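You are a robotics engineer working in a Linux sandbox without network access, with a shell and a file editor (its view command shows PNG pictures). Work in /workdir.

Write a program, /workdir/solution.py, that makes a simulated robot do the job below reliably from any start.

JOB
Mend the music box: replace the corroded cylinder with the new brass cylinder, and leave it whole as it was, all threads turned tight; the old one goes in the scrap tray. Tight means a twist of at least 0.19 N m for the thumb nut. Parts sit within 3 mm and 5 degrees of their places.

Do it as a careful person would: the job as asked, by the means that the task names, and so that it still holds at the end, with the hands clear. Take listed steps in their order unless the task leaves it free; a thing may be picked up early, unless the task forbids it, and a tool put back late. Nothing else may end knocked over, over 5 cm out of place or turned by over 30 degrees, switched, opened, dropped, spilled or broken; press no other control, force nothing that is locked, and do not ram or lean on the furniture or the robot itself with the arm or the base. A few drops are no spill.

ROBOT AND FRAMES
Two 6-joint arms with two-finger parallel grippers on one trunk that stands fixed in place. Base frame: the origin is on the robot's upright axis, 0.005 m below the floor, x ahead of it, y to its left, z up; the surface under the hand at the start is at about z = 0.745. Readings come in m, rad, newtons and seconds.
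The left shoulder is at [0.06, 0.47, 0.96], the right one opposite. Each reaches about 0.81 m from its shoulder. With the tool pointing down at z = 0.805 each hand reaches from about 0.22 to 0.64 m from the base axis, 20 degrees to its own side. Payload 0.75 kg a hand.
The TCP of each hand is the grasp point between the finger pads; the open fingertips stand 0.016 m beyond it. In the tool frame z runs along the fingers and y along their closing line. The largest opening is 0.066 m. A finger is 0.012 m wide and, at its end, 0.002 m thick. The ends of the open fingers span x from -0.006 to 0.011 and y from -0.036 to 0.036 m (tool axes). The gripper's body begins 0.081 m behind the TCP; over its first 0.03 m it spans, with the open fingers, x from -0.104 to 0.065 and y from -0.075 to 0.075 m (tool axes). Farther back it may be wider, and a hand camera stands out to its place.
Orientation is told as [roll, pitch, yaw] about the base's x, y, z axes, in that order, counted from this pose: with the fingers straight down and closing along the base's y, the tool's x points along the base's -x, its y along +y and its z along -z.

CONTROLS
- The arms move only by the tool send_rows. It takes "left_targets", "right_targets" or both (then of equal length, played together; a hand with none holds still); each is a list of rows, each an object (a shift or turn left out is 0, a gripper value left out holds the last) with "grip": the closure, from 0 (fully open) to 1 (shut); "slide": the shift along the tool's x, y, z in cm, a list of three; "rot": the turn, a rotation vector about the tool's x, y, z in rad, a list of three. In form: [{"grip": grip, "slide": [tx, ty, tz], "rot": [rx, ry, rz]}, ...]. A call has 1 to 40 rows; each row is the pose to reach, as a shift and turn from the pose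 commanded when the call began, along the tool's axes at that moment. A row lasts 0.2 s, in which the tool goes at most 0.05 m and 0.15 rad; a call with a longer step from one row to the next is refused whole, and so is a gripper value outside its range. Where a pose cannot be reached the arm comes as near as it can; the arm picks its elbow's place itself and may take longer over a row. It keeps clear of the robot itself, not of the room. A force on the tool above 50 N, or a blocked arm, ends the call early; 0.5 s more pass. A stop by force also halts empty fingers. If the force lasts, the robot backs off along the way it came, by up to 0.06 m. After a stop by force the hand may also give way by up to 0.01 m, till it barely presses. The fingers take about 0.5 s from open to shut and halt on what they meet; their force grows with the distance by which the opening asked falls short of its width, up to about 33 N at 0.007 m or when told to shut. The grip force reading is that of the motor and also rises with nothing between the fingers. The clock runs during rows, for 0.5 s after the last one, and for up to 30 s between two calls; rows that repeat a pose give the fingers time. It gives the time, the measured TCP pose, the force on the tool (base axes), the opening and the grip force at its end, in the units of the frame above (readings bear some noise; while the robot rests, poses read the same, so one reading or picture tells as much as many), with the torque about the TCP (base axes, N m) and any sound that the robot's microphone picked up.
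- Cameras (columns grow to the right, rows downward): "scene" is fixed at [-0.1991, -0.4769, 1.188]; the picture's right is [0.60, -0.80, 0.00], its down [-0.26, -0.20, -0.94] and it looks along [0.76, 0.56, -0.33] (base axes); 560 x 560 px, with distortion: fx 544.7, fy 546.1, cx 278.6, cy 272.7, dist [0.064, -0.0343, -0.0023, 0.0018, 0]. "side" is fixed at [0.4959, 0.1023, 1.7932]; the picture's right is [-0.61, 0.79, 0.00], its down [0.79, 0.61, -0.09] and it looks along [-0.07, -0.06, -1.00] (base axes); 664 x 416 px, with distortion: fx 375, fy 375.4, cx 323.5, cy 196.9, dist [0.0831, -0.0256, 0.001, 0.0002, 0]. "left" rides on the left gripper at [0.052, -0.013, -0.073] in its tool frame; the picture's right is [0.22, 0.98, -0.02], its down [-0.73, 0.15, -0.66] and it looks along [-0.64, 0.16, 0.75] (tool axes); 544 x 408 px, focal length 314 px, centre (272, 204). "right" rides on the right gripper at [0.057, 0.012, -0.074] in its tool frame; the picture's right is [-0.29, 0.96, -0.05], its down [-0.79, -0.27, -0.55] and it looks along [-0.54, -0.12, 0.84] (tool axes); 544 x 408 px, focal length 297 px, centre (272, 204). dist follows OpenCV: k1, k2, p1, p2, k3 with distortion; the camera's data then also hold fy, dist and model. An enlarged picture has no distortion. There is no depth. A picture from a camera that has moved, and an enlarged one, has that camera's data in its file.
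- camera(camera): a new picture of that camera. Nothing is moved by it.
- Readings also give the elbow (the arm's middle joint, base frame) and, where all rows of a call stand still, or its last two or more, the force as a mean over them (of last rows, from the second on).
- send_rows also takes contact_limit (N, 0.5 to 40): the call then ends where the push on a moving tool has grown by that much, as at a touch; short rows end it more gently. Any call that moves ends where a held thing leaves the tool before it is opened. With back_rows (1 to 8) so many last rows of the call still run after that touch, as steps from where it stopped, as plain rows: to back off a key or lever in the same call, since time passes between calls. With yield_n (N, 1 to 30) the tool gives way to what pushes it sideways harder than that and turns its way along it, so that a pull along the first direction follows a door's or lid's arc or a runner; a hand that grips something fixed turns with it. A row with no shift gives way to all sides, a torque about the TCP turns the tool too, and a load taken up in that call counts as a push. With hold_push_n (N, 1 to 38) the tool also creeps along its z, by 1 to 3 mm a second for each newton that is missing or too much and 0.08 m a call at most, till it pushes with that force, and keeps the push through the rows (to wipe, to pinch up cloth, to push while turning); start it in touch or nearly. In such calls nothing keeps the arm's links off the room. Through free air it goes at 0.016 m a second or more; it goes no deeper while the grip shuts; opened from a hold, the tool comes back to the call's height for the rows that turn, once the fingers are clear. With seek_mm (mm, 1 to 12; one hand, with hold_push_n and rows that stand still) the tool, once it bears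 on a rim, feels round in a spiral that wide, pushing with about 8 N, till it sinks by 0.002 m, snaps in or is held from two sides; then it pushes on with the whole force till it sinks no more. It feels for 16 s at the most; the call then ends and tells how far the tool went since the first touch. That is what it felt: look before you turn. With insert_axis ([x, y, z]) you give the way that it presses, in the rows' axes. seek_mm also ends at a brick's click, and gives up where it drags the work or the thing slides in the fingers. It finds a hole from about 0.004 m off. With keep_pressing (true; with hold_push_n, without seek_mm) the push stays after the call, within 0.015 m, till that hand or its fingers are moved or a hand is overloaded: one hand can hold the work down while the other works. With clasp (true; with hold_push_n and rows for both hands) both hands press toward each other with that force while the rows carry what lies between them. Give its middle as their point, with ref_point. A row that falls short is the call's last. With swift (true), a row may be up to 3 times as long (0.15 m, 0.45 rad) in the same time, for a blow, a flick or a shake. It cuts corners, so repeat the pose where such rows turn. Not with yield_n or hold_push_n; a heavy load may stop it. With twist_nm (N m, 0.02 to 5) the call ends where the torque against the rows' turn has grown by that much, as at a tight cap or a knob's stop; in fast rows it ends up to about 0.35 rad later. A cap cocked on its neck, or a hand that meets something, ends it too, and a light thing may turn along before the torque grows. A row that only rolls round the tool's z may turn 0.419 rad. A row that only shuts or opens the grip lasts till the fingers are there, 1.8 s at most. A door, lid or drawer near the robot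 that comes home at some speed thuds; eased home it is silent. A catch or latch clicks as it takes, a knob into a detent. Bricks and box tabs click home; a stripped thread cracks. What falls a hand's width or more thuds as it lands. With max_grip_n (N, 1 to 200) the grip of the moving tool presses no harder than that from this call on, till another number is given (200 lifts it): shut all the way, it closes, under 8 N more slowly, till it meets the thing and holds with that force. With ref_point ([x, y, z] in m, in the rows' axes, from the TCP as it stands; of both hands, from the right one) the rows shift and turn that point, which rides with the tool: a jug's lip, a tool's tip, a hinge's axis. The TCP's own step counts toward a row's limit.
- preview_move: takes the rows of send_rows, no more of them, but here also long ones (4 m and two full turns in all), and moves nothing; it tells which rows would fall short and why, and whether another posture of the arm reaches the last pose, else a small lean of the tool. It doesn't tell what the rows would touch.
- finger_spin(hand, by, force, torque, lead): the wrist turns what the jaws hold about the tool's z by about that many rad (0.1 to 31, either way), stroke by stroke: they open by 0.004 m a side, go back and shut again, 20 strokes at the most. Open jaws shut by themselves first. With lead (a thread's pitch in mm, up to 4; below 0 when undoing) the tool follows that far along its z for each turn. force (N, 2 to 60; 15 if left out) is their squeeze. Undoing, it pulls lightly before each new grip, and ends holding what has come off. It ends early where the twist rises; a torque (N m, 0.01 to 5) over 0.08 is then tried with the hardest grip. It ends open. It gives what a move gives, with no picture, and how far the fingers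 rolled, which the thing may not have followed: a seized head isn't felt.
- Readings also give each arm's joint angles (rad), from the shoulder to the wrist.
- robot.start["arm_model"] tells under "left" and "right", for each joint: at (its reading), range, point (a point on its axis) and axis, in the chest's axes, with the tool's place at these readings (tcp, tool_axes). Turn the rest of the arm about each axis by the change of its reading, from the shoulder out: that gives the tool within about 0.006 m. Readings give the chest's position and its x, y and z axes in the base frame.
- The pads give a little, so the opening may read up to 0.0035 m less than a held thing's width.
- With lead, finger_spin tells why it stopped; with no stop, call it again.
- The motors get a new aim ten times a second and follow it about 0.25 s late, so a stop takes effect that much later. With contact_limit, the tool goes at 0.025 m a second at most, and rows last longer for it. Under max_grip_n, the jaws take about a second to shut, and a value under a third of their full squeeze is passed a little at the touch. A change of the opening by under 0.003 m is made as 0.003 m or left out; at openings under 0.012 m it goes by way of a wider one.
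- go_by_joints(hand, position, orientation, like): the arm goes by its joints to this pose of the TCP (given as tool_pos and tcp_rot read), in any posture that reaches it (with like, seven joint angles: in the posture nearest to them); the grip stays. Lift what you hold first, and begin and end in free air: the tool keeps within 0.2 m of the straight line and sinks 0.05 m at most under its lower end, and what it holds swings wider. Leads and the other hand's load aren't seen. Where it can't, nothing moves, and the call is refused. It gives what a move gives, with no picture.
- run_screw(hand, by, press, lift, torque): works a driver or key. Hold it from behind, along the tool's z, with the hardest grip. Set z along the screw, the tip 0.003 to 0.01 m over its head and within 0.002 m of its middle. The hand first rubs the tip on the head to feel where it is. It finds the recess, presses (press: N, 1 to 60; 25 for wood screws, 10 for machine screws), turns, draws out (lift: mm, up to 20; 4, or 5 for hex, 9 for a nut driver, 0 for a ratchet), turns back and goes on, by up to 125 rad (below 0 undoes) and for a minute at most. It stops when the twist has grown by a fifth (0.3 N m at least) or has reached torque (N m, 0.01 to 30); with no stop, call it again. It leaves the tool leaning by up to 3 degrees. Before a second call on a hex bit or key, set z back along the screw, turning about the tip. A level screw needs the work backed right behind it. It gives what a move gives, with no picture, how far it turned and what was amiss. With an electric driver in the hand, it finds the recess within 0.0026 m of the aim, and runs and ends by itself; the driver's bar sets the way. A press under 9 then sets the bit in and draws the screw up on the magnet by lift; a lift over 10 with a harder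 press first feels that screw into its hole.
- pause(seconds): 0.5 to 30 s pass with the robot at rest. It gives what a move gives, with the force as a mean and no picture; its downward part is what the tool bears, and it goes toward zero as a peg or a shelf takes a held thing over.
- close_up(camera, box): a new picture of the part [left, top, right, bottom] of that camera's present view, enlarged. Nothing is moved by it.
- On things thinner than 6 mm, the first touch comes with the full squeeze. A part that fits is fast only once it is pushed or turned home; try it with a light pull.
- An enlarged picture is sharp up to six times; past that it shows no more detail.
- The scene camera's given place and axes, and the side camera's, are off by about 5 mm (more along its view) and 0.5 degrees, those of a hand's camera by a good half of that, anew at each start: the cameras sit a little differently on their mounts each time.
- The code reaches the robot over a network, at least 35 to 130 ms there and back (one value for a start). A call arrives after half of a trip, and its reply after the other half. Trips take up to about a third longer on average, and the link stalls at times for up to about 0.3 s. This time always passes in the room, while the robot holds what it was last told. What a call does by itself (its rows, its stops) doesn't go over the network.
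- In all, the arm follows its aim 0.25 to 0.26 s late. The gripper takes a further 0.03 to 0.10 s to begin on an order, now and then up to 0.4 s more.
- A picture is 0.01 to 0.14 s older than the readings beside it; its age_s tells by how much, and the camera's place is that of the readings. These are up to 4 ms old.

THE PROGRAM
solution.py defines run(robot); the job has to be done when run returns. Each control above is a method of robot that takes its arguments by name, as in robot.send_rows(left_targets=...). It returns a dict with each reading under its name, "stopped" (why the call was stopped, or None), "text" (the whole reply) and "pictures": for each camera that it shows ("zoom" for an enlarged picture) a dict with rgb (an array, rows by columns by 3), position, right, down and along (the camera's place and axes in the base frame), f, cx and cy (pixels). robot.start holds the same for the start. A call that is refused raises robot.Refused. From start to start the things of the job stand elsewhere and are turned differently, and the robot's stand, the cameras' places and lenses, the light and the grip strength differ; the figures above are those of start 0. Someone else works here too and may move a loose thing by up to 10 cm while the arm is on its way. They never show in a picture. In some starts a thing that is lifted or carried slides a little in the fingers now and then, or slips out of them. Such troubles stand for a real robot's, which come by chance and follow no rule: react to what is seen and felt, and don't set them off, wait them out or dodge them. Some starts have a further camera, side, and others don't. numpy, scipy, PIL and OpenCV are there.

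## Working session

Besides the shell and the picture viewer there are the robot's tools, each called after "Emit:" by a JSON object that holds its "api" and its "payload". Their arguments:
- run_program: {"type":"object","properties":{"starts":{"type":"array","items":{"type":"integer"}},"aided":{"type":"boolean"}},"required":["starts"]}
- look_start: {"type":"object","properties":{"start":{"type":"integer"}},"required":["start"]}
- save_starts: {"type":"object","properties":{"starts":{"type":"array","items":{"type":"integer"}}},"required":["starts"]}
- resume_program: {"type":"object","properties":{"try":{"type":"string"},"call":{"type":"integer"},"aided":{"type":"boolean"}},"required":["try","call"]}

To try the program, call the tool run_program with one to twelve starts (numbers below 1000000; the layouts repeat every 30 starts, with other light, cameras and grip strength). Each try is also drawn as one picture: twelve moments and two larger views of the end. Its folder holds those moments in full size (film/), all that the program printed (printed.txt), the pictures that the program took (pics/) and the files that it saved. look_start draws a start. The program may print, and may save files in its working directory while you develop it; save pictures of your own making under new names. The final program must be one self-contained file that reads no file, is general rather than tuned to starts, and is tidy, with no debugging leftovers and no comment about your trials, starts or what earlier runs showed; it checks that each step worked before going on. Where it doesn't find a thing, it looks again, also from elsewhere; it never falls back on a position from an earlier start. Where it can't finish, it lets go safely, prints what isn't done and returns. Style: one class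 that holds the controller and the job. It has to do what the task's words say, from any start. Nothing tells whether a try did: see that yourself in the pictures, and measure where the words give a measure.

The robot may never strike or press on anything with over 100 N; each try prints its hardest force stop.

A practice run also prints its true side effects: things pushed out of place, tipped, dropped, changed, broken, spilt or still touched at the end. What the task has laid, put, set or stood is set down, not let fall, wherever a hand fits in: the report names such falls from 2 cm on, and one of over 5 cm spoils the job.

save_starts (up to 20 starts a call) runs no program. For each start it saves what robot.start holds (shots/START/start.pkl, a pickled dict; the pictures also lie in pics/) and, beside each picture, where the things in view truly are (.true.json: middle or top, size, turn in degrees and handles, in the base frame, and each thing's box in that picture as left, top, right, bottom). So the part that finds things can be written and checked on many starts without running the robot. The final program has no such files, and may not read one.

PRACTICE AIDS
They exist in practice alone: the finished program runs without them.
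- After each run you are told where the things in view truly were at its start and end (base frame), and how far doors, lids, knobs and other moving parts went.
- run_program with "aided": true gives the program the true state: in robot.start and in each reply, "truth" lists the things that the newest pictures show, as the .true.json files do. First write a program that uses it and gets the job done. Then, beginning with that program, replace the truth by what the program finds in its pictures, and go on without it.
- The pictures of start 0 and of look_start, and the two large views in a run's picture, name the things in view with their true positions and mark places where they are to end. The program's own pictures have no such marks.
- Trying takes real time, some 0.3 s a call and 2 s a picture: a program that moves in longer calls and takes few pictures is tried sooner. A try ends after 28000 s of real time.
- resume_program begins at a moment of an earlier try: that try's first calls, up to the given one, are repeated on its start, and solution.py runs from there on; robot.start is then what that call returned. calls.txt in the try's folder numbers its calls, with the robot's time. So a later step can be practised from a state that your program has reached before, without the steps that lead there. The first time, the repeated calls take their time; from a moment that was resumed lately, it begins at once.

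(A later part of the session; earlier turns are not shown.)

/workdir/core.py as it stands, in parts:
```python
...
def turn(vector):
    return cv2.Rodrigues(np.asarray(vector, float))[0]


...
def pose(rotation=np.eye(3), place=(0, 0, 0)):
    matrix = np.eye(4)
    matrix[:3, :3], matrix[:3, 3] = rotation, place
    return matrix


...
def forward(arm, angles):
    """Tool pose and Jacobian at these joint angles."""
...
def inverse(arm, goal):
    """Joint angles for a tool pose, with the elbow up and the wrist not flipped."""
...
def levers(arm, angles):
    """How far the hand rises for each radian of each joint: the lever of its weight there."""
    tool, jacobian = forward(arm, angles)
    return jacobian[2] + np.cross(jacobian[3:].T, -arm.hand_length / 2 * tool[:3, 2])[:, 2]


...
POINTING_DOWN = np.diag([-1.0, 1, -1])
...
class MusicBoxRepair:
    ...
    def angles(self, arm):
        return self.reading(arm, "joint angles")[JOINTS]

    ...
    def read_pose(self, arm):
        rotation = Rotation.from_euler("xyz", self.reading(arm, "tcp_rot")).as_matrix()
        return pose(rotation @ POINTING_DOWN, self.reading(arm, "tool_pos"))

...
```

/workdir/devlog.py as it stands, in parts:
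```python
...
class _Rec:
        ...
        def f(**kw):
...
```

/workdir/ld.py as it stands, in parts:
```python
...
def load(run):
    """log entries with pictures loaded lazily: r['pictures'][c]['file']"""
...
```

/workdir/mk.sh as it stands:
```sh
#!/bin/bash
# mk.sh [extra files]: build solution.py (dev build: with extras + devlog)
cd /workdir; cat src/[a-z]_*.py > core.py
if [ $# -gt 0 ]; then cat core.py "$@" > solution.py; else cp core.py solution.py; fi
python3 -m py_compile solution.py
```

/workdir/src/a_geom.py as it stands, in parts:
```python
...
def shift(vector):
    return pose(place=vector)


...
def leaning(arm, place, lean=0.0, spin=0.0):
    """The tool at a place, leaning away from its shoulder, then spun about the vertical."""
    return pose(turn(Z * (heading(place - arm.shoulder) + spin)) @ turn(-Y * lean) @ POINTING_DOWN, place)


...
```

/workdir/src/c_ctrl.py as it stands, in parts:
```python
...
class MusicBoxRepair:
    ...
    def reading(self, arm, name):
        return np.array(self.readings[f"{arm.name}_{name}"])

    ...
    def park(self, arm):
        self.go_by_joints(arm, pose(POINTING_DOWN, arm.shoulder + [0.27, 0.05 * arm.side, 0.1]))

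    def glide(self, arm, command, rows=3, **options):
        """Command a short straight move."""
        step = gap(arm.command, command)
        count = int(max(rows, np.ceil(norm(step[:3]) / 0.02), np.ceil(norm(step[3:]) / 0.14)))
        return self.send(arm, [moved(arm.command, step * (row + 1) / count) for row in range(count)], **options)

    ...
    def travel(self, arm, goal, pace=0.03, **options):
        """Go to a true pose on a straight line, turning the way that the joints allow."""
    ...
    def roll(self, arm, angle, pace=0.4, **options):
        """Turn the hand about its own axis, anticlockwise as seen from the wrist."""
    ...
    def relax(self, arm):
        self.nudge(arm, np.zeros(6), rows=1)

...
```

```bash
cd /workdir && grep -E "^(down|  tighten|press|   T |STOP|   TEXT|!)" runs/009_start1/out.txt | sed -n '/! on/,$p' | sed -E 's/ +/ /g; s/\[ /[/g' | cut -c1-135 | awk 'NR<24 || /T |press|TEXT/ || NR%2==0' | head -70
```

```text
! on [1.0 -0.2 4.4|0.4 -1.0 -0.5]
 T music(384,-135,777 y-104 t0) thumb(429,-70,824 y-68 t0) thumb(394,-214,819 y-22 t0) music(674,-68,863 y-87 t0)
down 0 tq [-0.11 0.28 0.02] f [3.9 4.8 2.6] w 26.2 gf 6 lag [0. -16. -2. 1. -4. 7.] [0.2 -0.1 -1.9|-0.1 0.2 -0.2]
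 T music(384,-135,777 y-104 t0) thumb(429,-70,823 y16 t0) thumb(394,-214,819 y-22 t0) music(674,-68,863 y-87 t0)
down 1 tq [-0.17 0.19 -0.03] f [0.4 -1. -0.1] w 26.0 gf 6 lag [-3. -18. -3. 2. 4. 6.] [0.1 -0.1 -0.9|-0.3 0.4 -0.3]
 T music(384,-135,777 y-104 t0) thumb(429,-70,823 y105 t0) thumb(394,-214,819 y-22 t0) music(674,-68,863 y-87 t0)
down 2 tq [-0.16 0.26 0.04] f [2.4 1.5 3.1] w 26.2 gf 5 lag [0. -16. -9. 1. -0. 7.] [1.0 2.2 1.8|0.2 0.0 -0.3]
 T music(383,-136,777 y-103 t0) thumb(428,-71,822 y-165 t0) thumb(393,-215,819 y-21 t0) music(674,-68,863 y-87 t0)
down 3 tq [0.2 -0.09 0.01] f [0.7 -0.7 1.1] w 26.0 gf 6 lag [-1. -18. -9. -1. 3. 6.] [0.0 0.3 0.1|0.1 0.2 -0.5]
 T music(383,-136,777 y-103 t0) thumb(428,-71,821 y-75 t0) thumb(393,-215,819 y-21 t0) music(674,-68,863 y-87 t0)
down 4 tq [-0.07 0.16 0. ] f [-3.3 -4.9 -0.1] w 26.0 gf 6 lag [-4. -18. -6. 0. 1. 7.] [0.4 -0.0 -0.1|0.3 -0.0 -0.6]
 T music(383,-136,777 y-103 t0) thumb(428,-71,820 y14 t0) thumb(393,-215,819 y-21 t0) music(674,-68,863 y-87 t0)
down 5 tq [-0.15 -0.01 0.05] f [-2.1 -2.1 -0.3] w 26.0 gf 5 lag [-2. -19. -9. -1. 2. 10.] [-0.1 -0.2 -0.8|0.3 -0.2 -0.4]
 T music(383,-136,777 y-103 t0) thumb(428,-71,819 y105 t0) thumb(393,-215,819 y-21 t0) music(674,-68,863 y-87 t0)
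down 6 tq [-0.05 0.14 0.02] f [1. 1.1 -0.1] w 26.9 gf 5 lag [-3. -19. -6. 1. 4. 9.] [-0.2 -1.1 0.5|0.4 -0.1 -0.6]
 T music(383,-136,777 y-104 t0) thumb(428,-71,819 y-112 t0) thumb(393,-215,819 y-21 t0) music(674,-68,863 y-87 t0)
 TEXT 291 ['stopped in row 10 (right hand): the held thing left the tool; the commanded pose is now the measured one']
STOP stopped in row 10 (right hand): the held thing left the tool; the commanded pose is now the measured one []
down 7 tq [-0.01 0.1 -0.02] f [-2.4 -1.1 1. ] w 14.1 gf 1 lag [0. -1. 0. -1. 1. 1.] [-0.6 4.3 -1.8|-0.5 -1.6 -153.8]
 TEXT 295 ['right hand out of reach, approached as far as the arm can: row 2 (row 2: joint 6 at its end (1 is at the shoulder); short b
STOP None ['right hand out of reach, approached as far as the arm can: row 2 (row 2: joint 6 at its end (1 is at the shoulder); short b
 T music(374,-130,777 y-99 t0) thumb(414,-61,819 y-108 t0) thumb(390,-207,819 y-17 t0) music(674,-68,863 y-87 t0)
down 8 tq [-0.05 0.05 -0.03] f [6. 7. -2.7] w 0.0 gf 24 lag [-23. -3. -12. -2. -4. 22.] [8.3 -7.2 -11.3|-0.8 0.5 -2.0]
! down 8 8 0.0014 [-8.9 5.7 -0.1|0.0 0.0 4.5] 432.3
 T music(366,-127,777 y-95 t0) thumb(401,-56,819 y-104 t0) thumb(388,-204,819 y-13 t0) music(674,-68,863 y-87 t0)
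 tighten 0 tq [-0.09 0.33 0.09] f [14.7 13.5 -0.2] w 26.2 gf 32 lag [-8. -7. -12. 4. 6. 28.]
 tighten 2 tq [0.01 -0.09 0.3 ] f [7.3 5.9 -1.4] w 26.2 gf 31 lag [-10. -6. -15. 2. 6. 49.]
 tighten 4 tq [-0.16 0.16 0.29] f [10.2 8.6 -1.2] w 26.2 gf 31 lag [-10. -6. -15. 4. 6. 50.]
 T music(363,-127,777 y-94 t0) thumb(396,-55,819 y-105 t0) thumb(386,-203,819 y-12 t0) music(674,-68,863 y-87 t0)
 tighten 5 tq [-0.08 0.15 0.33] f [8.8 8. -1.5] w 26.2 gf 31 lag [-10. -6. -15. 4. 6. 53.]
 tighten 7 tq [-0.1 0.18 0.33] f [13.3 12.7 0.2] w 26.2 gf 31 lag [-10. -4. -17. 4. 8. 48.]
 tighten 9 tq [0.1 -0.04 0.28] f [6.1 3.8 1.4] w 26.0 gf 31 lag [-10. -4. -17. 4. 8. 50.]
 T music(363,-127,777 y-94 t0) thumb(396,-55,819 y-106 t0) thumb(386,-203,819 y-12 t0) music(674,-68,863 y-87 t0)
 tighten 10 tq [-0.06 0.05 0.29] f [10.3 9.9 0.4] w 26.0 gf 31 lag [-10. -4. -17. 6. 8. 46.]
 tighten 12 tq [0.18 -0.01 0.28] f [7.8 6.5 0.3] w 26.0 gf 31 lag [-10. -4. -17. 6. 8. 44.]
 tighten 14 tq [0.19 -0.04 0.28] f [2.3 -0.6 0. ] w 25.8 gf 31 lag [-12. -4. -15. 2. -1. 41.]
 T music(361,-127,777 y-93 t0) thumb(394,-55,819 y-107 t0) thumb(385,-203,819 y-11 t0) music(674,-68,863 y-87 t0)
 tighten 15 tq [0.21 -0.12 0.16] f [1.8 0. -0.7] w 25.8 gf 31 lag [-12. -4. -15. 2. -1. 32.]
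 tighten 17 tq [0.19 -0.16 0.24] f [0.6 -3.6 -1.9] w 25.8 gf 31 lag [-12. -4. -15. 2. -1. 35.]
 tighten 19 tq [-0.13 0.12 0.27] f [0.2 -2. -4.3] w 25.6 gf 31 lag [-15. -4. -14. 4. -8. 46.]
 T music(360,-127,777 y-93 t0) thumb(392,-54,819 y-106 t0) thumb(385,-202,819 y-11 t0) music(674,-68,863 y-87 t0)
 tighten 20 tq [-0.26 0.13 0.33] f [8.1 7.6 0.6] w 25.6 gf 31 lag [-15. -4. -15. 4. -5. 51.]
 tighten 22 tq [-0.28 0.08 0.3 ] f [8.1 8. -0.3] w 25.6 gf 31 lag [-17. -4. -15. 6. -5. 56.]
 tighten 24 tq [0.18 -0.18 0.39] f [-1.4 -3.3 -1.9] w 25.6 gf 31 lag [-17. -4. -15. 6. -5. 58.]
 T music(360,-127,777 y-93 t0) thumb(392,-54,819 y-108 t0) thumb(385,-202,819 y-11 t0) music(674,-68,863 y-87 t0)
press
 tighten 26 tq [-0.25 0.2 0.37] f [3. -0.4 0.3] w 25.6 gf 31 lag [-17. 6. -6. 5. -22. 61.]
 tighten 28 tq [-0.28 0.17 0.44] f [1.8 -0.7 1.8] w 25.6 gf 31 lag [-17. 6. -6. 5. -20. 62.]
 T music(360,-127,777 y-93 t0) thumb(392,-54,819 y-110 t0) thumb(385,-202,819 y-11 t0) music(674,-68,863 y-87 t0)
 tighten 31 tq [-0.24 0.17 0.45] f [1.4 0.1 1.1] w 25.8 gf 32 lag [-17. 6. -6. 5. -20. 68.]
 tighten 33 tq [-0.28 0.15 0.51] f [2.8 -1.2 4.5] w 25.8 gf 31 lag [-15. 8. -8. 5. -17. 74.]
 T music(360,-127,777 y-93 t0) thumb(392,-54,819 y-112 t0) thumb(385,-202,819 y-11 t0) music(674,-68,863 y-87 t0)
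 tighten 36 tq [-0.22 0.2 0.43] f [4.9 2.1 3.7] w 25.8 gf 31 lag [-17. 8. -10. 8. -13. 58.]
 tighten 38 tq [-0.11 -0.14 0.5 ] f [-1.4 -4.4 0. ] w 26.0 gf 31 lag [-17. 8. -8. 8. -15. 67.]
 T music(360,-127,777 y-93 t0) thumb(392,-54,819 y-113 t0) thumb(385,-202,819 y-11 t0) music(674,-68,863 y-87 t0)
 tighten 41 tq [-0.12 0. 0.5 ] f [1.7 0.8 0.2] w 26.0 gf 31 lag [-15. 8. -8. 8. -13. 66.]
 tighten 43 tq [-0.13 0.01 0.43] f [1.5 -1.9 -1.4] w 26.0 gf 32 lag [-15. 8. -8. 8. -13. 63.]
 T music(360,-127,777 y-93 t0) thumb(392,-54,819 y-115 t0) thumb(385,-202,819 y-11 t0) music(674,-68,863 y-87 t0)
 tighten 46 tq [-0.3 0.08 0.43] f [3.5 1.4 0.4] w 26.2 gf 31 lag [-15. 8. -8. 8. -11. 63.]
 tighten 48 tq [-0.29 0.11 0.38] f [7.9 6.8 2.7] w 26.2 gf 31 lag [-15. 8. -10. 8. -10. 56.]
 T music(360,-127,777 y-93 t0) thumb(392,-54,819 y-116 t0) thumb(385,-202,819 y-11 t0) music(674,-68,863 y-87 t0)
 tighten 51 tq [-0.27 0.08 0.36] f [7.8 8.2 2.4] w 26.2 gf 31 lag [-14. 8. -10. 8. -8. 56.]
 tighten 53 tq [-0.34 0. 0.38] f [5.2 3.9 2. ] w 26.2 gf 30 lag [-14. 8. -10. 8. -8. 48.]
 T music(360,-127,777 y-93 t0) thumb(392,-54,819 y-117 t0) thumb(385,-202,819 y-11 t0) music(674,-68,863 y-87 t0)
 tighten 56 tq [0.09 -0.27 0.36] f [-0.9 -4.6 0.3] w 26.2 gf 31 lag [-12. 10. -12. 6. -4. 45.]
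 tighten 58 tq [0.01 -0.24 0.3 ] f [3. -0.8 0.4] w 26.0 gf 31 lag [-12. 11. -17. 5. 1. 49.]
 T music(360,-127,777 y-93 t0) thumb(392,-54,819 y-118 t0) thumb(385,-202,819 y-11 t0) music(674,-68,863 y-87 t0)
 T music(360,-127,777 y-93 t0) thumb(392,-54,819 y-118 t0) thumb(385,-202,819 y-11 t0) music(674,-68,863 y-87 t0)
 T music(360,-127,777 y-93 t0) thumb(392,-54,819 y-118 t0) thumb(385,-202,819 y-11 t0) music(674,-68,863 y-87 t0)
```

```bash
cd /workdir && for s in 9 13; do sed -n '/! off/,/! on/p' runs/009_start$s/out.txt | sed -E 's/ +/ /g; s/\[ /[/g' | cut -c1-125; done
```

```text
! off 0.005 [0.4 -0.3 0.4|0.0 0.0 0.2] 418.3
 T music(470,-122,791 y-90 t0) thumb(498,-47,838 y-104 t0) thumb(498,-196,833 y-90 t0) music(698,60,877 y-95 t0)
 learn right q 0.58 n 183 [1.5 -0.3 -0.7|0.2 -0.5 -0.4] chi 2.3 [0.4724 -0.1315 0.7445 -1.5853 1.0363]
 part thumb nut q 0.57 n 38 [0.0 0.1 0.6|-0.0 0.0 0.0] seat [0.0 0.1 5.6|-0.0 0.0 0.0]
 settle 11 [-0.2 -1.4 -1.6|-0.0 -0.1 -0.2] -> [-1.3 -0.2 -1.3|-0.1 0.1 -0.3]
rise [-1.0 0.2 -3.0|0.1 0.0 0.1] tq [0.18 -0.09 0.03] f [-4.4 -5.3 -4.2] w 26.2 gf 31 lag [3. -44. 6. 2. -14. -1.]
 T music(470,-122,791 y-90 t0) thumb(499,-47,845 y-105 t0) thumb(498,-196,833 y-90 t0) music(698,60,877 y-95 t0)
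rise [-0.3 -0.1 3.8|-0.0 -0.2 0.1] tq [0.01 -0.16 0. ] f [15.2 13.8 -2.6] w 26.2 gf 31 lag [3. -48. 4. 2. 1. -1.]
 T music(470,-122,791 y-90 t0) thumb(498,-47,844 y-106 t0) thumb(498,-196,833 y-90 t0) music(698,60,877 y-95 t0)
 TEXT 295 ['stopped in row 6 (right hand): the held thing left the tool; the commanded pose is now the measured one']
STOP stopped in row 6 (right hand): the held thing left the tool; the commanded pose is now the measured one []
rise [-1.6 0.1 1.3|0.2 -0.0 -0.0] tq [-0.04 0.12 0.02] f [4.8 3.9 1.4] w 0.0 gf 22 lag [-0. -0. -0. 0. -1. 0.]
 T music(470,-122,791 y-90 t0) thumb(498,-47,838 y-105 t0) thumb(498,-196,833 y-90 t0) music(698,60,877 y-95 t0)
rise [-1.7 -2.2 -14.4|-1.4 1.0 0.1] tq [0.09 -0.22 0.02] f [6.6 5.2 -3.8] w 0.0 gf 22 lag [3. -16. -11. -2. 7. 2.]
 T music(470,-122,791 y-90 t0) thumb(498,-47,838 y-105 t0) thumb(498,-196,833 y-90 t0) music(698,60,877 y-95 t0)
 settle 11 [-1.7 -2.2 -26.0|-1.4 1.0 0.1] -> [-2.1 -0.3 -5.4|-0.4 0.9 0.3]
 T music(470,-122,791 y-90 t0) thumb(498,-47,838 y-105 t0) thumb(498,-196,833 y-90 t0) music(698,60,877 y-95 t0)
 learn right q 0.62 n 146 [0.3 1.0 -1.1|0.4 -0.0 0.2] chi 1.1 [0.4726 -0.1316 0.7453 -1.5805 1.0342]
 part thumb nut q 0.15 n 3 [0.5 -0.0 0.4|-0.0 0.2 0.0] seat [3.2 0.7 29.4|0.4 -0.7 -0.5]
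 settle 8 [-2.2 -0.5 -10.0|-0.5 0.9 0.3] -> [-0.3 0.1 -0.7|-0.1 0.4 0.2]
 T music(470,-122,791 y-90 t0) thumb(498,-47,838 y-105 t0) thumb(498,-196,833 y-90 t0) music(698,60,877 y-95 t0)
 learn right q 0.65 n 158 [0.5 0.9 -1.2|0.5 -0.1 -0.1] chi 1.4 [0.4727 -0.1319 0.7459 -1.58 1.0325]
 part thumb nut q 0.37 n 10 [-0.3 -0.6 -0.4|0.2 -0.0 0.0] seat [0.2 -0.1 19.4|0.3 -0.4 -0.5]
 lower [-1.1 -1.2 -21.6|-0.5 0.7 0.1] held -1.7 [10.6 10.3 -1.2]
 lower [0.1 -0.9 -21.4|-0.3 0.4 -0.2] held 0.0 [-3.4 -2.6 -3.4]
 lower [-0.0 -1.2 -21.4|-0.4 0.4 -0.2] held 2.0 [8.2 7.9 -0.1]
 lower [0.3 -0.9 -19.3|-0.3 0.3 -0.1] held 0.0 [12.1 10.6 1.9]
 lower [0.3 -0.8 -19.3|-0.3 0.3 -0.1] held 2.0 [8.2 7.5 0.1]
 lower [-0.1 -1.2 -19.4|-0.5 0.5 -0.1] held 4.1 [4.6 4.6 0.6]
! on [0.4 1.5 17.4|0.7 -0.5 -0.2]
! off 0.0057 [0.1 -0.4 0.4|0.0 0.0 0.3] 480.3
 T music(500,67,778 y-90 t0) thumb(528,142,821 y17 t0) thumb(530,-7,825 y-87 t0) music(694,71,863 y-94 t0)
 learn right q 0.65 n 263 [1.0 -0.4 -0.7|-0.3 -0.4 -0.5] chi 1.3 [0.4948 0.0664 0.7303 -1.5644 1.0415]
 part thumb nut q 0.55 n 40 [0.1 -0.0 0.0|0.0 0.0 -0.0] seat [0.1 -0.0 5.7|0.0 0.0 -0.0]
 settle 2 [-2.7 -1.9 -2.4|-0.0 0.1 -0.2] -> [-1.4 -0.6 -3.3|0.0 -0.1 -0.2]
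rise [-0.3 -0.3 -1.7|0.0 -0.3 -0.0] tq [0.08 -0.22 0.01] f [-6.1 -4.9 -5.2] w 25.5 gf 32 lag [-1. -44. -2. -3. -11. 3.]
 T music(500,67,778 y-90 t0) thumb(528,142,821 y17 t0) thumb(530,-6,830 y-88 t1) music(694,71,863 y-94 t0)
rise [-0.7 -0.2 0.1|0.4 -0.1 -0.0] tq [0.04 0.07 0.03] f [10.8 10.1 -3.2] w 25.5 gf 32 lag [2. -50. 20. 0. -15. 3.]
 T music(500,67,778 y-90 t0) thumb(528,142,821 y17 t0) thumb(530,-7,834 y-88 t0) music(694,71,863 y-94 t0)
rise [0.1 -0.7 4.0|0.2 -0.2 0.0] tq [-0.09 -0.03 0.02] f [11.1 10.7 -2.8] w 25.5 gf 33 lag [2. -53. 11. 1. -9. 1.]
 T music(500,67,778 y-90 t0) thumb(528,142,821 y17 t0) thumb(530,-6,837 y-89 t1) music(694,71,863 y-94 t0)
rise [-1.2 -1.4 0.8|-0.0 -0.0 0.1] tq [0.11 -0.07 0.01] f [10.9 9.9 -3.1] w 25.5 gf 33 lag [2. -53. 5. -3. -5. 2.]
 T music(500,67,778 y-90 t0) thumb(528,142,821 y17 t0) thumb(531,-5,854 y-88 t0) music(694,71,863 y-94 t0)
 settle 11 [-1.2 -1.4 -10.9|-0.0 -0.0 0.1] -> [-1.0 -0.5 -0.7|0.2 -0.2 -0.2]
 T music(500,67,778 y-90 t0) thumb(528,142,821 y17 t0) thumb(531,-6,844 y-88 t1) music(694,71,863 y-94 t0)
 learn right q 0.63 n 282 [0.3 0.4 -0.2|0.4 -0.2 -0.1] chi 1.3 [0.4943 0.0665 0.7304 -1.5668 1.0412]
 part thumb nut q 0.55 n 32 [0.6 0.4 -0.4|0.1 -0.0 -0.0] seat [2.0 0.6 24.0|-0.0 0.3 0.2]
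 settle 5 [-2.2 -0.7 -5.0|0.1 -0.3 -0.1] -> [-1.1 -1.1 -0.9|0.2 -0.3 0.2]
 T music(500,67,778 y-90 t0) thumb(528,142,821 y17 t0) thumb(529,-6,840 y-89 t0) music(694,71,863 y-94 t0)
 learn right q 0.64 n 285 [0.5 0.7 -0.3|0.2 -0.3 -0.1] chi 1.0 [0.4946 0.0665 0.7304 -1.5687 1.0412]
 part thumb nut q 0.53 n 31 [0.1 0.1 -0.1|0.1 -0.0 -0.0] seat [0.9 1.1 19.9|-0.0 0.3 0.0]
 lower [-1.0 -1.2 -21.9|0.2 -0.3 0.2] held -2.0 [9.7 9.2 0.2]
 lower [-0.7 -0.6 -20.3|0.4 -0.2 -0.1] held 0.0 [9.7 8.5 1.1]
 lower [-0.2 0.1 -14.4|0.4 -0.2 -0.1] held 0.0 [-1.8 -2.7 -6.5]
 lower [-1.1 -0.6 -14.2|0.0 0.1 -0.2] held 1.8 [1.8 2.7 3.5]
 lower [-1.1 -0.6 -14.1|-0.0 0.1 -0.2] held 3.7 [1.9 0.8 2.4]
! on [1.2 0.6 12.1|0.2 -0.2 0.4]
```

```bash
cd /workdir && export OMP_NUM_THREADS=1 OPENBLAS_NUM_THREADS=1; cat > jl.py <<'E'
"""joint-level replay: calls(run,name) -> list of dict(i,q0,q1,c0,cs (row commands),dt,r,kw)"""
from core import *
import pickle,sys,os
def calls(run,name):
    fn=f'runs/{run}/jl_{name}.pkl'
    if os.path.exists(fn): return pickle.load(open(fn,'rb'))
    L=pickle.load(open(f'runs/{run}/log.pkl','rb'))
    j=MusicBoxRepair(SimpleNamespace(start=L[0][2]));a=getattr(j,name);out=[];q0=j.angles(a);t0=0;c0=q0;ok=False
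    for i,(n,kw,r,t) in enumerate(L):
        if name+'_tool_pos' not in r: continue
        j.readings=r;rows=kw.get(name+'_targets') or [];q1=inverse(a,j.read_pose(a));q1=j.angles(a)
        if n=='go_by_joints' and kw['hand']==name:
            a.command=pose(Rotation.from_euler('xyz',kw['orientation']).as_matrix()@POINTING_DOWN,kw['position']);c0=inverse(a,a.command);ok=True
        if rows:
            C=[a.command@pose(turn(w.get('rot',[0,0,0])),np.array(w.get('slide',[0,0,0]))/100) for w in rows];a.command=C[-1]
            cs=np.array([inverse(a,c) for c in C])
            stop=bool(r['stopped'] or 'out of reach' in r['text'])
            out.append(dict(i=i,q0=q0,q1=q1,c0=c0,cs=cs,dt=r['t']-t0,stop=stop,ok=ok,w=r[name+'_gripper_width'],gf=r[name+'_gripper_force'],lev=levers(a,q1),J=forward(a,q1)[1],f=np.r_[r[name+'_contact_force'],r[name+'_wrist_torque']]))
            c0=cs[-1]
            if stop:a.command=j.read_pose(a);c0=q1
        q0=q1;t0=r['t']
    pickle.dump(out,open(fn,'wb'));return out
if __name__=='__main__':
    C=calls(sys.argv[1],sys.argv[2]);js=[int(c) for c in sys.argv[5]]
    print('     lead0 dcmd dq lead1')
    for c in C:
        if int(sys.argv[3])<=c['i']<int(sys.argv[4]):
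            tau=-c['J'].T@c['f']
            print('%3d %2d'%(c['i'],len(c['cs'])),' | '.join('%3.0f %4.0f %4.0f %3.0f t%4.1f'%(*(1e3*x[k] for x in(c['c0']-c['q0'],c['cs'][-1]-c['c0'],c['q1']-c['q0'],c['cs'][-1]-c['q1'])),tau[k]) for k in js))
E
python3 jl.py 009_start13 right 335 380 0124
```

```text
     lead0 dcmd dq lead1
335  2  -2    1    0  -1 t 0.1 | -57   -5  -14 -48 t-0.5 |  25   13   35   3 t 2.2 | -20   13   -5  -2 t 2.3
336  2  -1    0    0  -1 t-0.2 | -48   38    3 -13 t-0.2 |   3  -22  -11  -8 t-2.5 |  -2   -8   -5  -4 t-2.2
337  1  -1    0    0  -1 t-0.7 | -13   -6    0 -18 t-1.7 |  -8    1  -10   3 t-3.9 |  -4   -0    7 -12 t-2.9
338  1  -1   -0    0  -1 t 0.0 | -18    0    2 -20 t-0.3 |   3   -0    0   3 t-1.4 | -12    0    0 -12 t-1.3
339  3  -1   -1   -2  -1 t-0.6 | -20  -26   -2 -44 t-4.0 |   3  -23  -19  -2 t-3.6 | -12   23   22 -11 t-1.6
341  3  -1    3    0   2 t 0.3 | -44   -6    0 -50 t-0.6 |  -2    5  -16  20 t 2.2 | -11   14   18 -15 t 2.4
343  4   2    0    0   2 t 0.1 | -50   -6   -3 -53 t-0.3 |  20   -9    0  11 t 2.4 | -15    9    3  -9 t 2.5
345 10   2    0    0   2 t 0.4 | -53  -12  -12 -53 t-0.7 |  11  -38  -32   5 t 2.1 |  -9   42   39  -5 t 2.5
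347  2   2   -1   -2   3 t 0.1 | -53   44    0  -9 t 2.1 |   5   16   34 -14 t 1.8 |  -5  -16  -25   4 t 0.9
348  2   3    2    0   5 t 0.7 |  -9    1   10 -18 t-1.8 | -14   -2  -11  -4 t-3.8 |   4   -6    6  -8 t-3.0
349  2   5   -4    0   1 t 0.4 | -18  -19   -2 -34 t-3.3 |  -4   -9   -5  -9 t-3.1 |  -8   10    5  -3 t-1.5
350  2   1    0    0   1 t-0.3 | -34    3    2 -34 t-0.9 |  -9    1   -2  -6 t 0.3 |  -3   -0    0  -3 t 0.7
351  2   1    0    0   1 t 0.2 | -34    2   -2 -30 t-2.5 |  -6    1   -2  -3 t-3.0 |  -3   -0    0  -4 t-1.8
352  2   1   -0    0   1 t-0.2 | -30   -0    0 -30 t-2.5 |  -3   -0  -10   7 t-3.6 |  -4   -0   10 -14 t-2.4
353  2   1    0    0   1 t-0.3 | -30   17    2 -15 t 2.6 |   7    7   12   2 t 1.9 | -14   -5  -15  -4 t 0.7
354  2   1    2    0   4 t 0.0 | -15  -22   -2 -35 t-2.6 |   2    4    0   6 t-3.0 |  -4   -0    5  -9 t-1.7
355  2   4    2    0   5 t 0.2 | -35    3    0 -32 t-2.8 |   6   -9   -7   4 t-3.6 |  -9    3    5 -12 t-2.3
356  2   5    1    0   7 t-0.1 | -32   -0    2 -34 t 0.6 |   4    6    2   7 t 1.5 | -12   -3   -5  -9 t 1.2
357  2   7   -5    0   1 t 0.1 | -34    2    0 -32 t-1.6 |   7    7   14  -0 t-1.4 |  -9    3   -7   0 t-0.6
358  2   1    3    0   4 t-0.1 | -32   -7   -2 -37 t-2.0 |  -0   -3   -7   4 t-2.5 |   0  -11    2 -12 t-1.5
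359  1   4   -3    0   1 t 0.1 | -37    5    2 -34 t-1.0 |   4   -7   -4   1 t-0.4 | -12    6    0  -7 t-0.0
361  2   1    2    0   3 t-0.0 | -34    2    0 -32 t 1.2 |   1   11    9   3 t 2.8 |  -7   -6   -9  -4 t 2.1
362  2   3   -2    0   1 t-0.6 | -32   -5    0 -37 t 1.4 |   3    9    7   4 t 3.5 |  -4   -5   -2  -7 t 2.7
363  2   1    2    0   3 t 0.6 | -37    5    0 -32 t 0.0 |   4    2    9  -3 t 2.4 |  -7    1   -3  -3 t 2.3
364  2   3    4    2   5 t-0.0 | -32   -8    0 -39 t 0.5 |  -3    3    0  -0 t 2.8 |  -3   -7   -4  -7 t 2.5
365  2   5    2    2   5 t-0.3 | -39   -3    0 -42 t-2.0 |  -0  -13   -9  -4 t-0.0 |  -7   10   11  -8 t 0.8
366  1   5   -4    0   1 t 0.2 | -42   11    0 -32 t 0.6 |  -4    0   -3  -0 t 2.5 |  -8    1   -4  -2 t 2.0
368  2   1   -0    0   1 t 0.3 | -32   -5    0 -36 t 1.2 |  -0    9    0   9 t 2.9 |  -2  -10    0 -12 t 2.2
369  2   1   -0    0   1 t 0.6 | -36   -2    0 -38 t 1.8 |   9    9    5  13 t 3.1 | -12   -5   -3 -14 t 2.2
370  2   1   -0    0   1 t 0.4 | -38    6    0 -32 t-4.2 |  13    8   19   2 t-2.8 | -14   -6  -21   1 t-0.7
371  2   1   -0    0   1 t-0.4 | -32   18    0 -14 t 2.3 |   2    5    4   3 t 1.8 |   1  -15  -11  -3 t 0.6
372  2   1    0    0   1 t 0.5 | -14   -5    0 -18 t 1.6 |   3    5    0   8 t 1.2 |  -3   -7    0 -10 t 0.3
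373  1   1   -0    0   1 t 0.1 | -18   -0    0 -19 t-1.4 |   8  -11    0  -3 t-3.3 | -10    3    0  -7 t-2.4
```

```bash
cd /workdir && export OMP_NUM_THREADS=1 OPENBLAS_NUM_THREADS=1; python3 - <<'E'
from jl import *
np.set_printoptions(precision=2,suppress=True,linewidth=200)
L=pickle.load(open('runs/009_start13/log.pkl','rb'))
Fl=np.array([r['left_contact_force']+r['left_wrist_torque'] for n,k,r,t in L[5:] if 'left_tool_pos' in r]);print('idle',Fl.mean(0),Fl.std(0))
Ql=np.array([r['left_joint angles'] for n,k,r,t in L[5:] if 'left_tool_pos' in r]);print(Ql.std(0)*1e3,Ql[0],Ql[-1])
Pl=np.array([r['left_tool_pos']+r['left_tcp_rot'] for n,k,r,t in L[5:] if 'left_tool_pos' in r]);print(Pl.std(0)*1e3)
for run,nm in(('009_start13','right'),('009_start9','right'),('008_start5','right')):
    C=calls(run,nm)
    for p,c in zip(C,C[1:]):
        if abs(c['cs']-c['c0']).max()<.0004 and (c['gf']<2 and p['gf']<2 or c['gf']>20 and p['gf']>20):
            print(run,c['i'],len(c['cs']),'dt %.1f'%c['dt'],'dq',((c['q1']-c['q0'])*1e3).round(),'lead',((c['c0']-c['q0'])*1e3).round(),'df',c['f']-p['f'])
E
```

```text
idle [ 4.87  1.09  1.74  0.01  0.07 -0.01] [0.63 0.52 0.53 0.02 0.03 0.02]
[0.   0.21 0.   0.95 0.   0.   0.  ] [-0.18 -0.26  0.    1.87  0.    1.55 -0.18] [-0.18 -0.27  0.    1.87  0.    1.55 -0.18]
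[0.12 0.07 0.05 0.25 0.51 0.  ]
009_start13 5 1 dt 1.0 dq [  0.   2.  15.   0. -17.   0.] lead [  5.  -6. -19.   0.  -3.   1.] df [17.7  21.3   5.   -0.23  0.31  0.07]
009_start13 7 1 dt 1.7 dq [ 0.  0. 11.  0. -7.  0.] lead [  5.  -8. -34.   0.  14.   1.] df [ -9.3  -10.3   -4.8    0.19  -0.08  -0.03]
009_start13 9 1 dt 1.1 dq [0. 0. 0. 0. 0. 0.] lead [  5.  -8. -45.   0.  21.   1.] df [ 0.8   0.6   0.7  -0.02  0.01 -0.01]
009_start9 5 1 dt 1.2 dq [ 0.  5. -7.  5. -3. -3.] lead [ -1.  -2. -20.   6.  -2.  -9.] df [ 8.7   6.4   2.9   0.05 -0.01  0.01]
009_start9 7 1 dt 1.1 dq [ 0.  0.  0.  0. -2.  0.] lead [ -1.  -7. -13.   1.   1.  -6.] df [-3.2  -1.9  -2.1   0.09 -0.26  0.03]
009_start9 9 1 dt 1.1 dq [0. 0. 0. 0. 0. 0.] lead [ -1.  -7. -13.   1.   3.  -6.] df [ 0.2   0.3   0.4  -0.01 -0.01 -0.03]
008_start5 198 3 dt 1.2 dq [0. 0. 0. 0. 0. 0.] lead [  1. -33.  -4.  -1.  -6.  -1.] df [-0.3   0.3  -0.3   0.01  0.01  0.  ]
008_start5 199 3 dt 1.3 dq [0. 0. 0. 0. 0. 0.] lead [  1. -33.  -4.  -1.  -6.  -1.] df [-0.5   0.   -0.1  -0.02  0.   -0.02]
008_start5 200 3 dt 1.2 dq [0. 0. 0. 0. 0. 0.] lead [  1. -33.  -4.  -1.  -6.  -1.] df [-0.1  -0.1   0.8   0.02  0.01 -0.01]
008_start5 201 3 dt 1.2 dq [0. 0. 0. 0. 0. 0.] lead [  1. -33.  -4.  -1.  -6.  -1.] df [ 0.1  -1.9   0.   -0.01 -0.02  0.02]
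008_start5 202 3 dt 1.3 dq [0. 0. 0. 0. 0. 0.] lead [  1. -33.  -4.  -1.  -6.  -1.] df [ 1.    1.4  -0.3   0.    0.03 -0.01]
008_start5 203 3 dt 1.3 dq [0. 0. 0. 0. 0. 0.] lead [  1. -33.  -4.  -1.  -6.  -1.] df [-0.7  -0.1   0.3   0.04 -0.04 -0.01]
008_start5 204 3 dt 1.2 dq [0. 0. 0. 0. 0. 0.] lead [  1. -33.  -4.  -1.  -6.  -1.] df [-0.2  -0.3  -0.9  -0.01  0.    0.06]
008_start5 205 3 dt 1.3 dq [0. 0. 0. 0. 0. 0.] lead [  1. -33.  -4.  -1.  -6.  -1.] df [ 0.2   1.6   0.3  -0.01  0.04 -0.06]
008_start5 206 3 dt 1.2 dq [0. 0. 0. 0. 0. 0.] lead [  1. -33.  -4.  -1.  -6.  -1.] df [ 1.1  -1.4   0.   -0.03 -0.03  0.  ]
008_start5 207 3 dt 1.3 dq [0. 0. 0. 0. 0. 0.] lead [  1. -33.  -4.  -1.  -6.  -1.] df [-1.2   0.1   0.    0.   -0.01  0.  ]
008_start5 208 1 dt 0.8 dq [0. 0. 0. 0. 0. 0.] lead [  1. -33.  -4.  -1.  -6.  -1.] df [ 0.5  -0.1   0.2   0.03  0.   -0.02]
008_start5 284 1 dt 0.8 dq [0. 0. 0. 0. 0. 0.] lead [ -1. -35.  -4.  -1.  -5.  -1.] df [-0.9  -0.9   0.5   0.    0.02  0.02]
```

```bash
cd /workdir && cat > e7.py <<'E'

def run(robot):
    j=MusicBoxRepair(robot);j.park(j.left);a=j.right;j.park(a)
    G=leaning(a,a.shoulder+[.575,0.0,-.04],0,0)
    j.travel(a,G);j.relax(a)
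    def show(tag,f,n):
        Q=[];Fz=[]
        for i in range(n):
            f(i);Q.append(j.angles(a));Fz.append(np.r_[j.reading(a,'contact_force'),100*j.reading(a,'wrist_torque')])
        Q=(np.array(Q)-Q[0])*1e3;Fz=np.array(Fz);print(tag)
        for nm,v in(('q1',Q[:,1]),('q2',Q[:,2]),('q4',Q[:,4]),('q5',Q[:,5]),('fx',Fz[:,0]),('fz',Fz[:,2]),('ty',Fz[:,4])):
            if np.ptp(v)>0 and np.ptp(v)<200:print('  ',nm,' '.join('%d'%round(x) for x in v))
    show('roll small',lambda i:j.roll(a,.015*(-1)**i,.005),16)
    show('roll big',lambda i:j.roll(a,.3*(-1)**i),16)
    show('z alt .2',lambda i:j.glide(a,shift(Z*.0002*(-1)**i)@a.command,1),16)
    show('x ramp -.1',lambda i:j.glide(a,shift(-X*.0001)@a.command,1),30)
    show('roll ramp',lambda i:j.roll(a,.001),30)
    show('z ramp -.3',lambda i:j.glide(a,shift(-Z*.0003)@a.command,1),60)
    show('z ramp -1',lambda i:j.glide(a,shift(-Z*.001)@a.command,1),20)
    show('z ramp +2',lambda i:j.glide(a,shift(Z*.002)@a.command,1),25)
E
./mk.sh e7.py devlog.py
```

```text
(no output)
```

Emit:
{"api": "run_program", "payload": {"starts": [13], "aided": true}}

```text
start 13: the program ran to its end; ended at 187 s after 217 calls; force stops 0; side effects: none; picture: runs/010_start13/film.png
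truly, at the start (base frame, m): music box middle [0.5, 0.067, 0.778], turned -90.0 degrees; brass cylinder middle [0.346, -0.158, 0.766], turned -94.0 degrees; bearing bridge middle [0.52, 0.067, 0.815], turned -90.0 degrees; thumb nut middle [0.528, 0.141, 0.821], turned 17.0 degrees; thumb nut middle [0.529, -0.007, 0.819], turned 20.0 degrees; corroded cylinder middle [0.5, 0.067, 0.801], turned -90.0 degrees; scrap top [0.347, 0.34, 0.735], turned -106.0 degrees; cylinder holder middle [0.346, -0.158, 0.751], turned -94.0 degrees; scrap tray middle [0.347, 0.34, 0.745], turned -106.0 degrees; music box leaflet middle [0.694, 0.071, 0.863], turned -94.0 degrees
truly, at the end (base frame, m): music box middle [0.5, 0.067, 0.778], turned -90.0 degrees; brass cylinder middle [0.346, -0.158, 0.766], turned -94.0 degrees; bearing bridge middle [0.52, 0.067, 0.815], turned -90.0 degrees; thumb nut middle [0.528, 0.141, 0.821], turned 17.0 degrees; thumb nut middle [0.529, -0.007, 0.819], turned 20.0 degrees; corroded cylinder middle [0.5, 0.067, 0.801], turned -90.0 degrees; scrap top [0.347, 0.34, 0.735], turned -106.0 degrees; lantern crank middle [0.423, -0.603, 0.753], turned to -0.0 degrees (shut 0.0, open 360.0); scrap tray middle [0.347, 0.34, 0.745], turned -106.0 degrees; crank lantern middle [0.45, -0.576, 0.635], turned -135.0 degrees
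truly, parts that move: lantern crank turns from 0 (shut) to 360 (open) degrees: -0 at the start, -0 to -0 on the way, -0 at the end; lantern switch turns from 0 (shut) to 24 (open) degrees: -0 at the start, -0 to -0 on the way, -0 at the end

real 100 s, cpu 0 s, calls 218
```

```bash
cd /workdir && cat runs/010_start13/out.txt
```

```text
roll small
   q1 0 0 0 0 2 -2 -2 0 -2 -2 3 3 3 5 3 3
   q2 0 0 0 0 10 0 -4 0 -11 3 -25 -11 -14 -4 -5 -9
   q4 0 0 0 0 -2 5 9 4 11 2 18 9 11 4 7 9
   q5 0 5 0 5 -3 4 -2 4 0 5 -2 5 0 5 0 7
   fx 15 5 14 14 16 -5 -11 16 -9 -10 10 12 7 10 -10 -13
   fz 3 0 3 3 2 -2 -4 2 -2 -3 2 2 2 1 -3 -4
   ty 21 -13 22 24 18 -14 -25 27 -18 -26 22 25 14 9 -29 -24
roll big
   q1 0 2 2 -1 -3 -3 -3 -3 -1 -5 -5 -7 -8 -8 -8 -7
   q2 0 7 14 21 4 9 0 -2 9 26 25 16 2 16 5 4
   q4 0 -7 -12 -15 -1 -8 -3 -1 -7 -15 -14 -10 0 -7 0 -1
   fx -5 8 16 0 -10 2 9 12 9 8 8 -8 -4 -8 -5 15
   fz -3 0 -1 -4 -3 -1 2 2 -1 -1 -1 -4 0 -4 -1 2
   ty -21 0 12 -18 -20 -15 17 15 10 -6 6 -24 1 -23 0 23
z alt .2
   q1 0 0 0 0 0 0 -3 -3 -3 -3 -3 -5 -5 -3 -3 -3
   q2 0 1 1 1 1 1 -11 -11 -11 -11 -11 -23 -25 -27 -25 -25
   q4 0 0 -2 -2 -2 -2 5 5 7 7 7 10 10 12 10 10
   fx 19 19 11 10 10 10 -11 -8 -4 -4 -3 -17 -16 7 -1 -1
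   fz 2 2 -1 0 0 -1 -3 -3 -1 -1 -1 -3 -4 3 0 1
   ty 28 23 11 12 8 11 -23 -17 4 -1 -2 -24 -24 24 -4 -1
x ramp -.1
   q1 0 0 1 1 1 1 1 1 1 1 1 3 3 1 0 0 0 -4 -4 -4 -4 -4 -4 -4 -13 -13 -13 -13 -13 -13
   q2 0 0 12 12 12 12 12 32 32 32 32 30 30 44 46 46 44 51 51 51 51 54 54 54 68 68 68 68 68 68
   q4 0 0 -3 -3 -3 -3 -3 -14 -14 -14 -14 -14 -14 -21 -22 -22 -21 -22 -22 -22 -22 -26 -26 -26 -31 -31 -31 -31 -31 -31
   fx 0 -1 15 15 15 15 14 5 0 -1 0 20 21 24 -3 0 19 24 23 23 24 24 23 23 22 22 22 22 24 22
   fz 0 0 2 3 2 3 3 -2 -4 -3 -3 2 2 2 -5 -4 0 1 1 1 1 1 2 2 2 2 1 2 1 1
   ty -1 -1 24 25 22 24 23 -10 -13 -16 -17 23 25 26 -28 -26 2 24 27 25 27 26 27 24 22 25 22 22 23 22
roll ramp
   q1 0 -1 -1 -1 -1 0 -1 -1 -1 -13 -13 -13 -13 -13 -13 -15 -15 -15 -15 -15 -13 -13 -13 -15 -15 -17 -15 -15 -15 -15
   q2 0 2 2 -5 -5 0 2 7 7 25 25 25 23 23 23 21 7 -5 -5 2 9 9 9 11 11 -2 -8 -8 -8 0
   q4 0 -2 -2 5 5 0 0 -4 -4 -18 -18 -16 -16 -16 -14 -12 -5 5 5 -2 -5 -5 -5 -7 -7 2 5 5 5 0
   q5 0 0 0 -5 -5 -5 -5 -5 -5 -10 -10 -10 -10 -10 -10 -10 -12 -15 -15 -20 -20 -20 -20 -20 -20 -24 -26 -26 -26 -29
   fx 23 4 3 -4 0 23 2 23 24 23 23 -4 -4 -3 1 -4 -11 9 9 16 18 17 17 -3 -3 -14 2 2 3 10
   fz 2 -3 -3 -4 -2 2 -4 1 2 0 2 -5 -4 -5 -4 -4 -4 1 2 2 2 2 2 -3 -3 -3 0 2 1 1
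   ty 24 -13 -16 -24 -14 26 -19 22 25 25 26 -27 -24 -27 -8 -27 -25 15 15 23 27 22 24 -19 -23 -29 12 9 12 27
z ramp -.3
   q1 0 0 0 0 0 0 0 0 0 0 0 0 0 0 0 0 0 0 0 0 0 0 0 0 1 0 0 0 1 1 1 1 1 1 0 0 0 0 1 1 1 1 1 0 0 0 1 1 1 1 1 1 1 1 0 -2 -2 -2 -2 -2
   q2 0 2 2 2 12 14 14 14 14 14 12 12 12 19 19 19 19 21 21 21 19 19 19 19 31 33 33 33 31 31 31 42 45 47 49 47 45 45 47 47 52 52 58 52 51 51 52 52 54 54 52 56 56 56 70 75 77 77 77 75
   q4 0 0 0 0 -7 -9 -9 -9 -9 -9 -9 -9 -9 -16 -16 -16 -16 -16 -16 -16 -19 -19 -19 -19 -26 -28 -28 -28 -26 -28 -28 -35 -39 -42 -42 -42 -42 -42 -42 -42 -46 -47 -49 -49 -47 -47 -49 -49 -49 -49 -53 -54 -54 -54 -61 -65 -65 -65 -65 -65
   fx 17 17 17 16 21 0 0 -1 -1 -1 10 10 11 19 21 17 16 0 0 0 18 16 17 17 21 1 0 1 11 18 17 22 22 21 6 -5 2 1 22 22 22 20 22 -6 -6 -6 20 20 11 11 19 19 20 18 22 21 -4 -3 -4 17
   fz 2 2 2 3 2 -2 -3 -3 -2 -2 0 1 1 1 2 1 1 -2 -2 -3 1 2 2 2 2 -4 -2 -3 -1 1 2 1 1 1 -2 -4 -2 -2 1 1 2 1 0 -4 -4 -3 2 2 0 0 1 2 1 1 0 1 -4 -4 -4 0
   ty 25 25 22 26 26 -9 -9 -7 -6 -8 23 23 26 24 28 29 25 4 8 10 27 25 22 26 22 -24 -24 -23 5 21 22 24 26 22 2 -23 -9 -8 23 25 27 23 26 -26 -25 -22 24 25 27 25 26 29 26 26 26 26 -16 -23 -20 26
z ramp -1
   q1 0 0 0 0 0 0 2 2 2 -2 -2 -2 -2 -2 -2 -2 -2 -2 -2 -2
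   q2 0 10 10 10 10 10 24 24 30 38 40 40 52 56 56 56 58 58 58 65
   q4 0 -10 -12 -14 -14 -15 -24 -26 -31 -36 -40 -42 -49 -52 -52 -56 -59 -59 -63 -68
   fx 17 22 19 14 14 16 15 18 21 18 15 19 22 22 12 16 13 14 17 18
   fz 0 1 1 0 0 1 -1 0 0 0 -1 0 0 0 -1 1 0 1 1 0
   ty 21 29 23 23 26 23 15 19 22 22 13 23 23 22 26 23 20 19 29 23
z ramp +2
   q1 0 -2 -2 -2 -3 -3 -3 -3 -3 -3 -5 -5 -7 -7 -7 -9 -9 -3 -3 -3 -2 -3 -5 -7 -5
   q2 0 -7 -12 -24 -33 -47 -56 -57 -57 -59 -69 -82 -99 -103 -104 -118 -131 -148 -152 -152 -153 -160 -176 -185 -193
   q4 0 9 16 25 32 46 53 53 54 61 72 80 91 98 101 112 121 131 135 140 142 152 162 171 178
   fx 9 -1 -4 -7 -7 -10 -11 2 10 -6 -8 -11 -16 -14 -13 -15 -18 -18 -4 -15 5 -12 -7 -18 -7
   fz -1 -3 -4 -4 -3 -4 -3 -2 -1 -4 -3 -4 -4 -4 -3 -4 -3 -3 -1 -3 0 -4 -2 -3 -1
   ty -9 -18 -24 -23 -20 -29 -28 -23 -17 -22 -27 -25 -25 -29 -22 -20 -26 -23 -20 -25 -7 -27 -8 -26 -8
```

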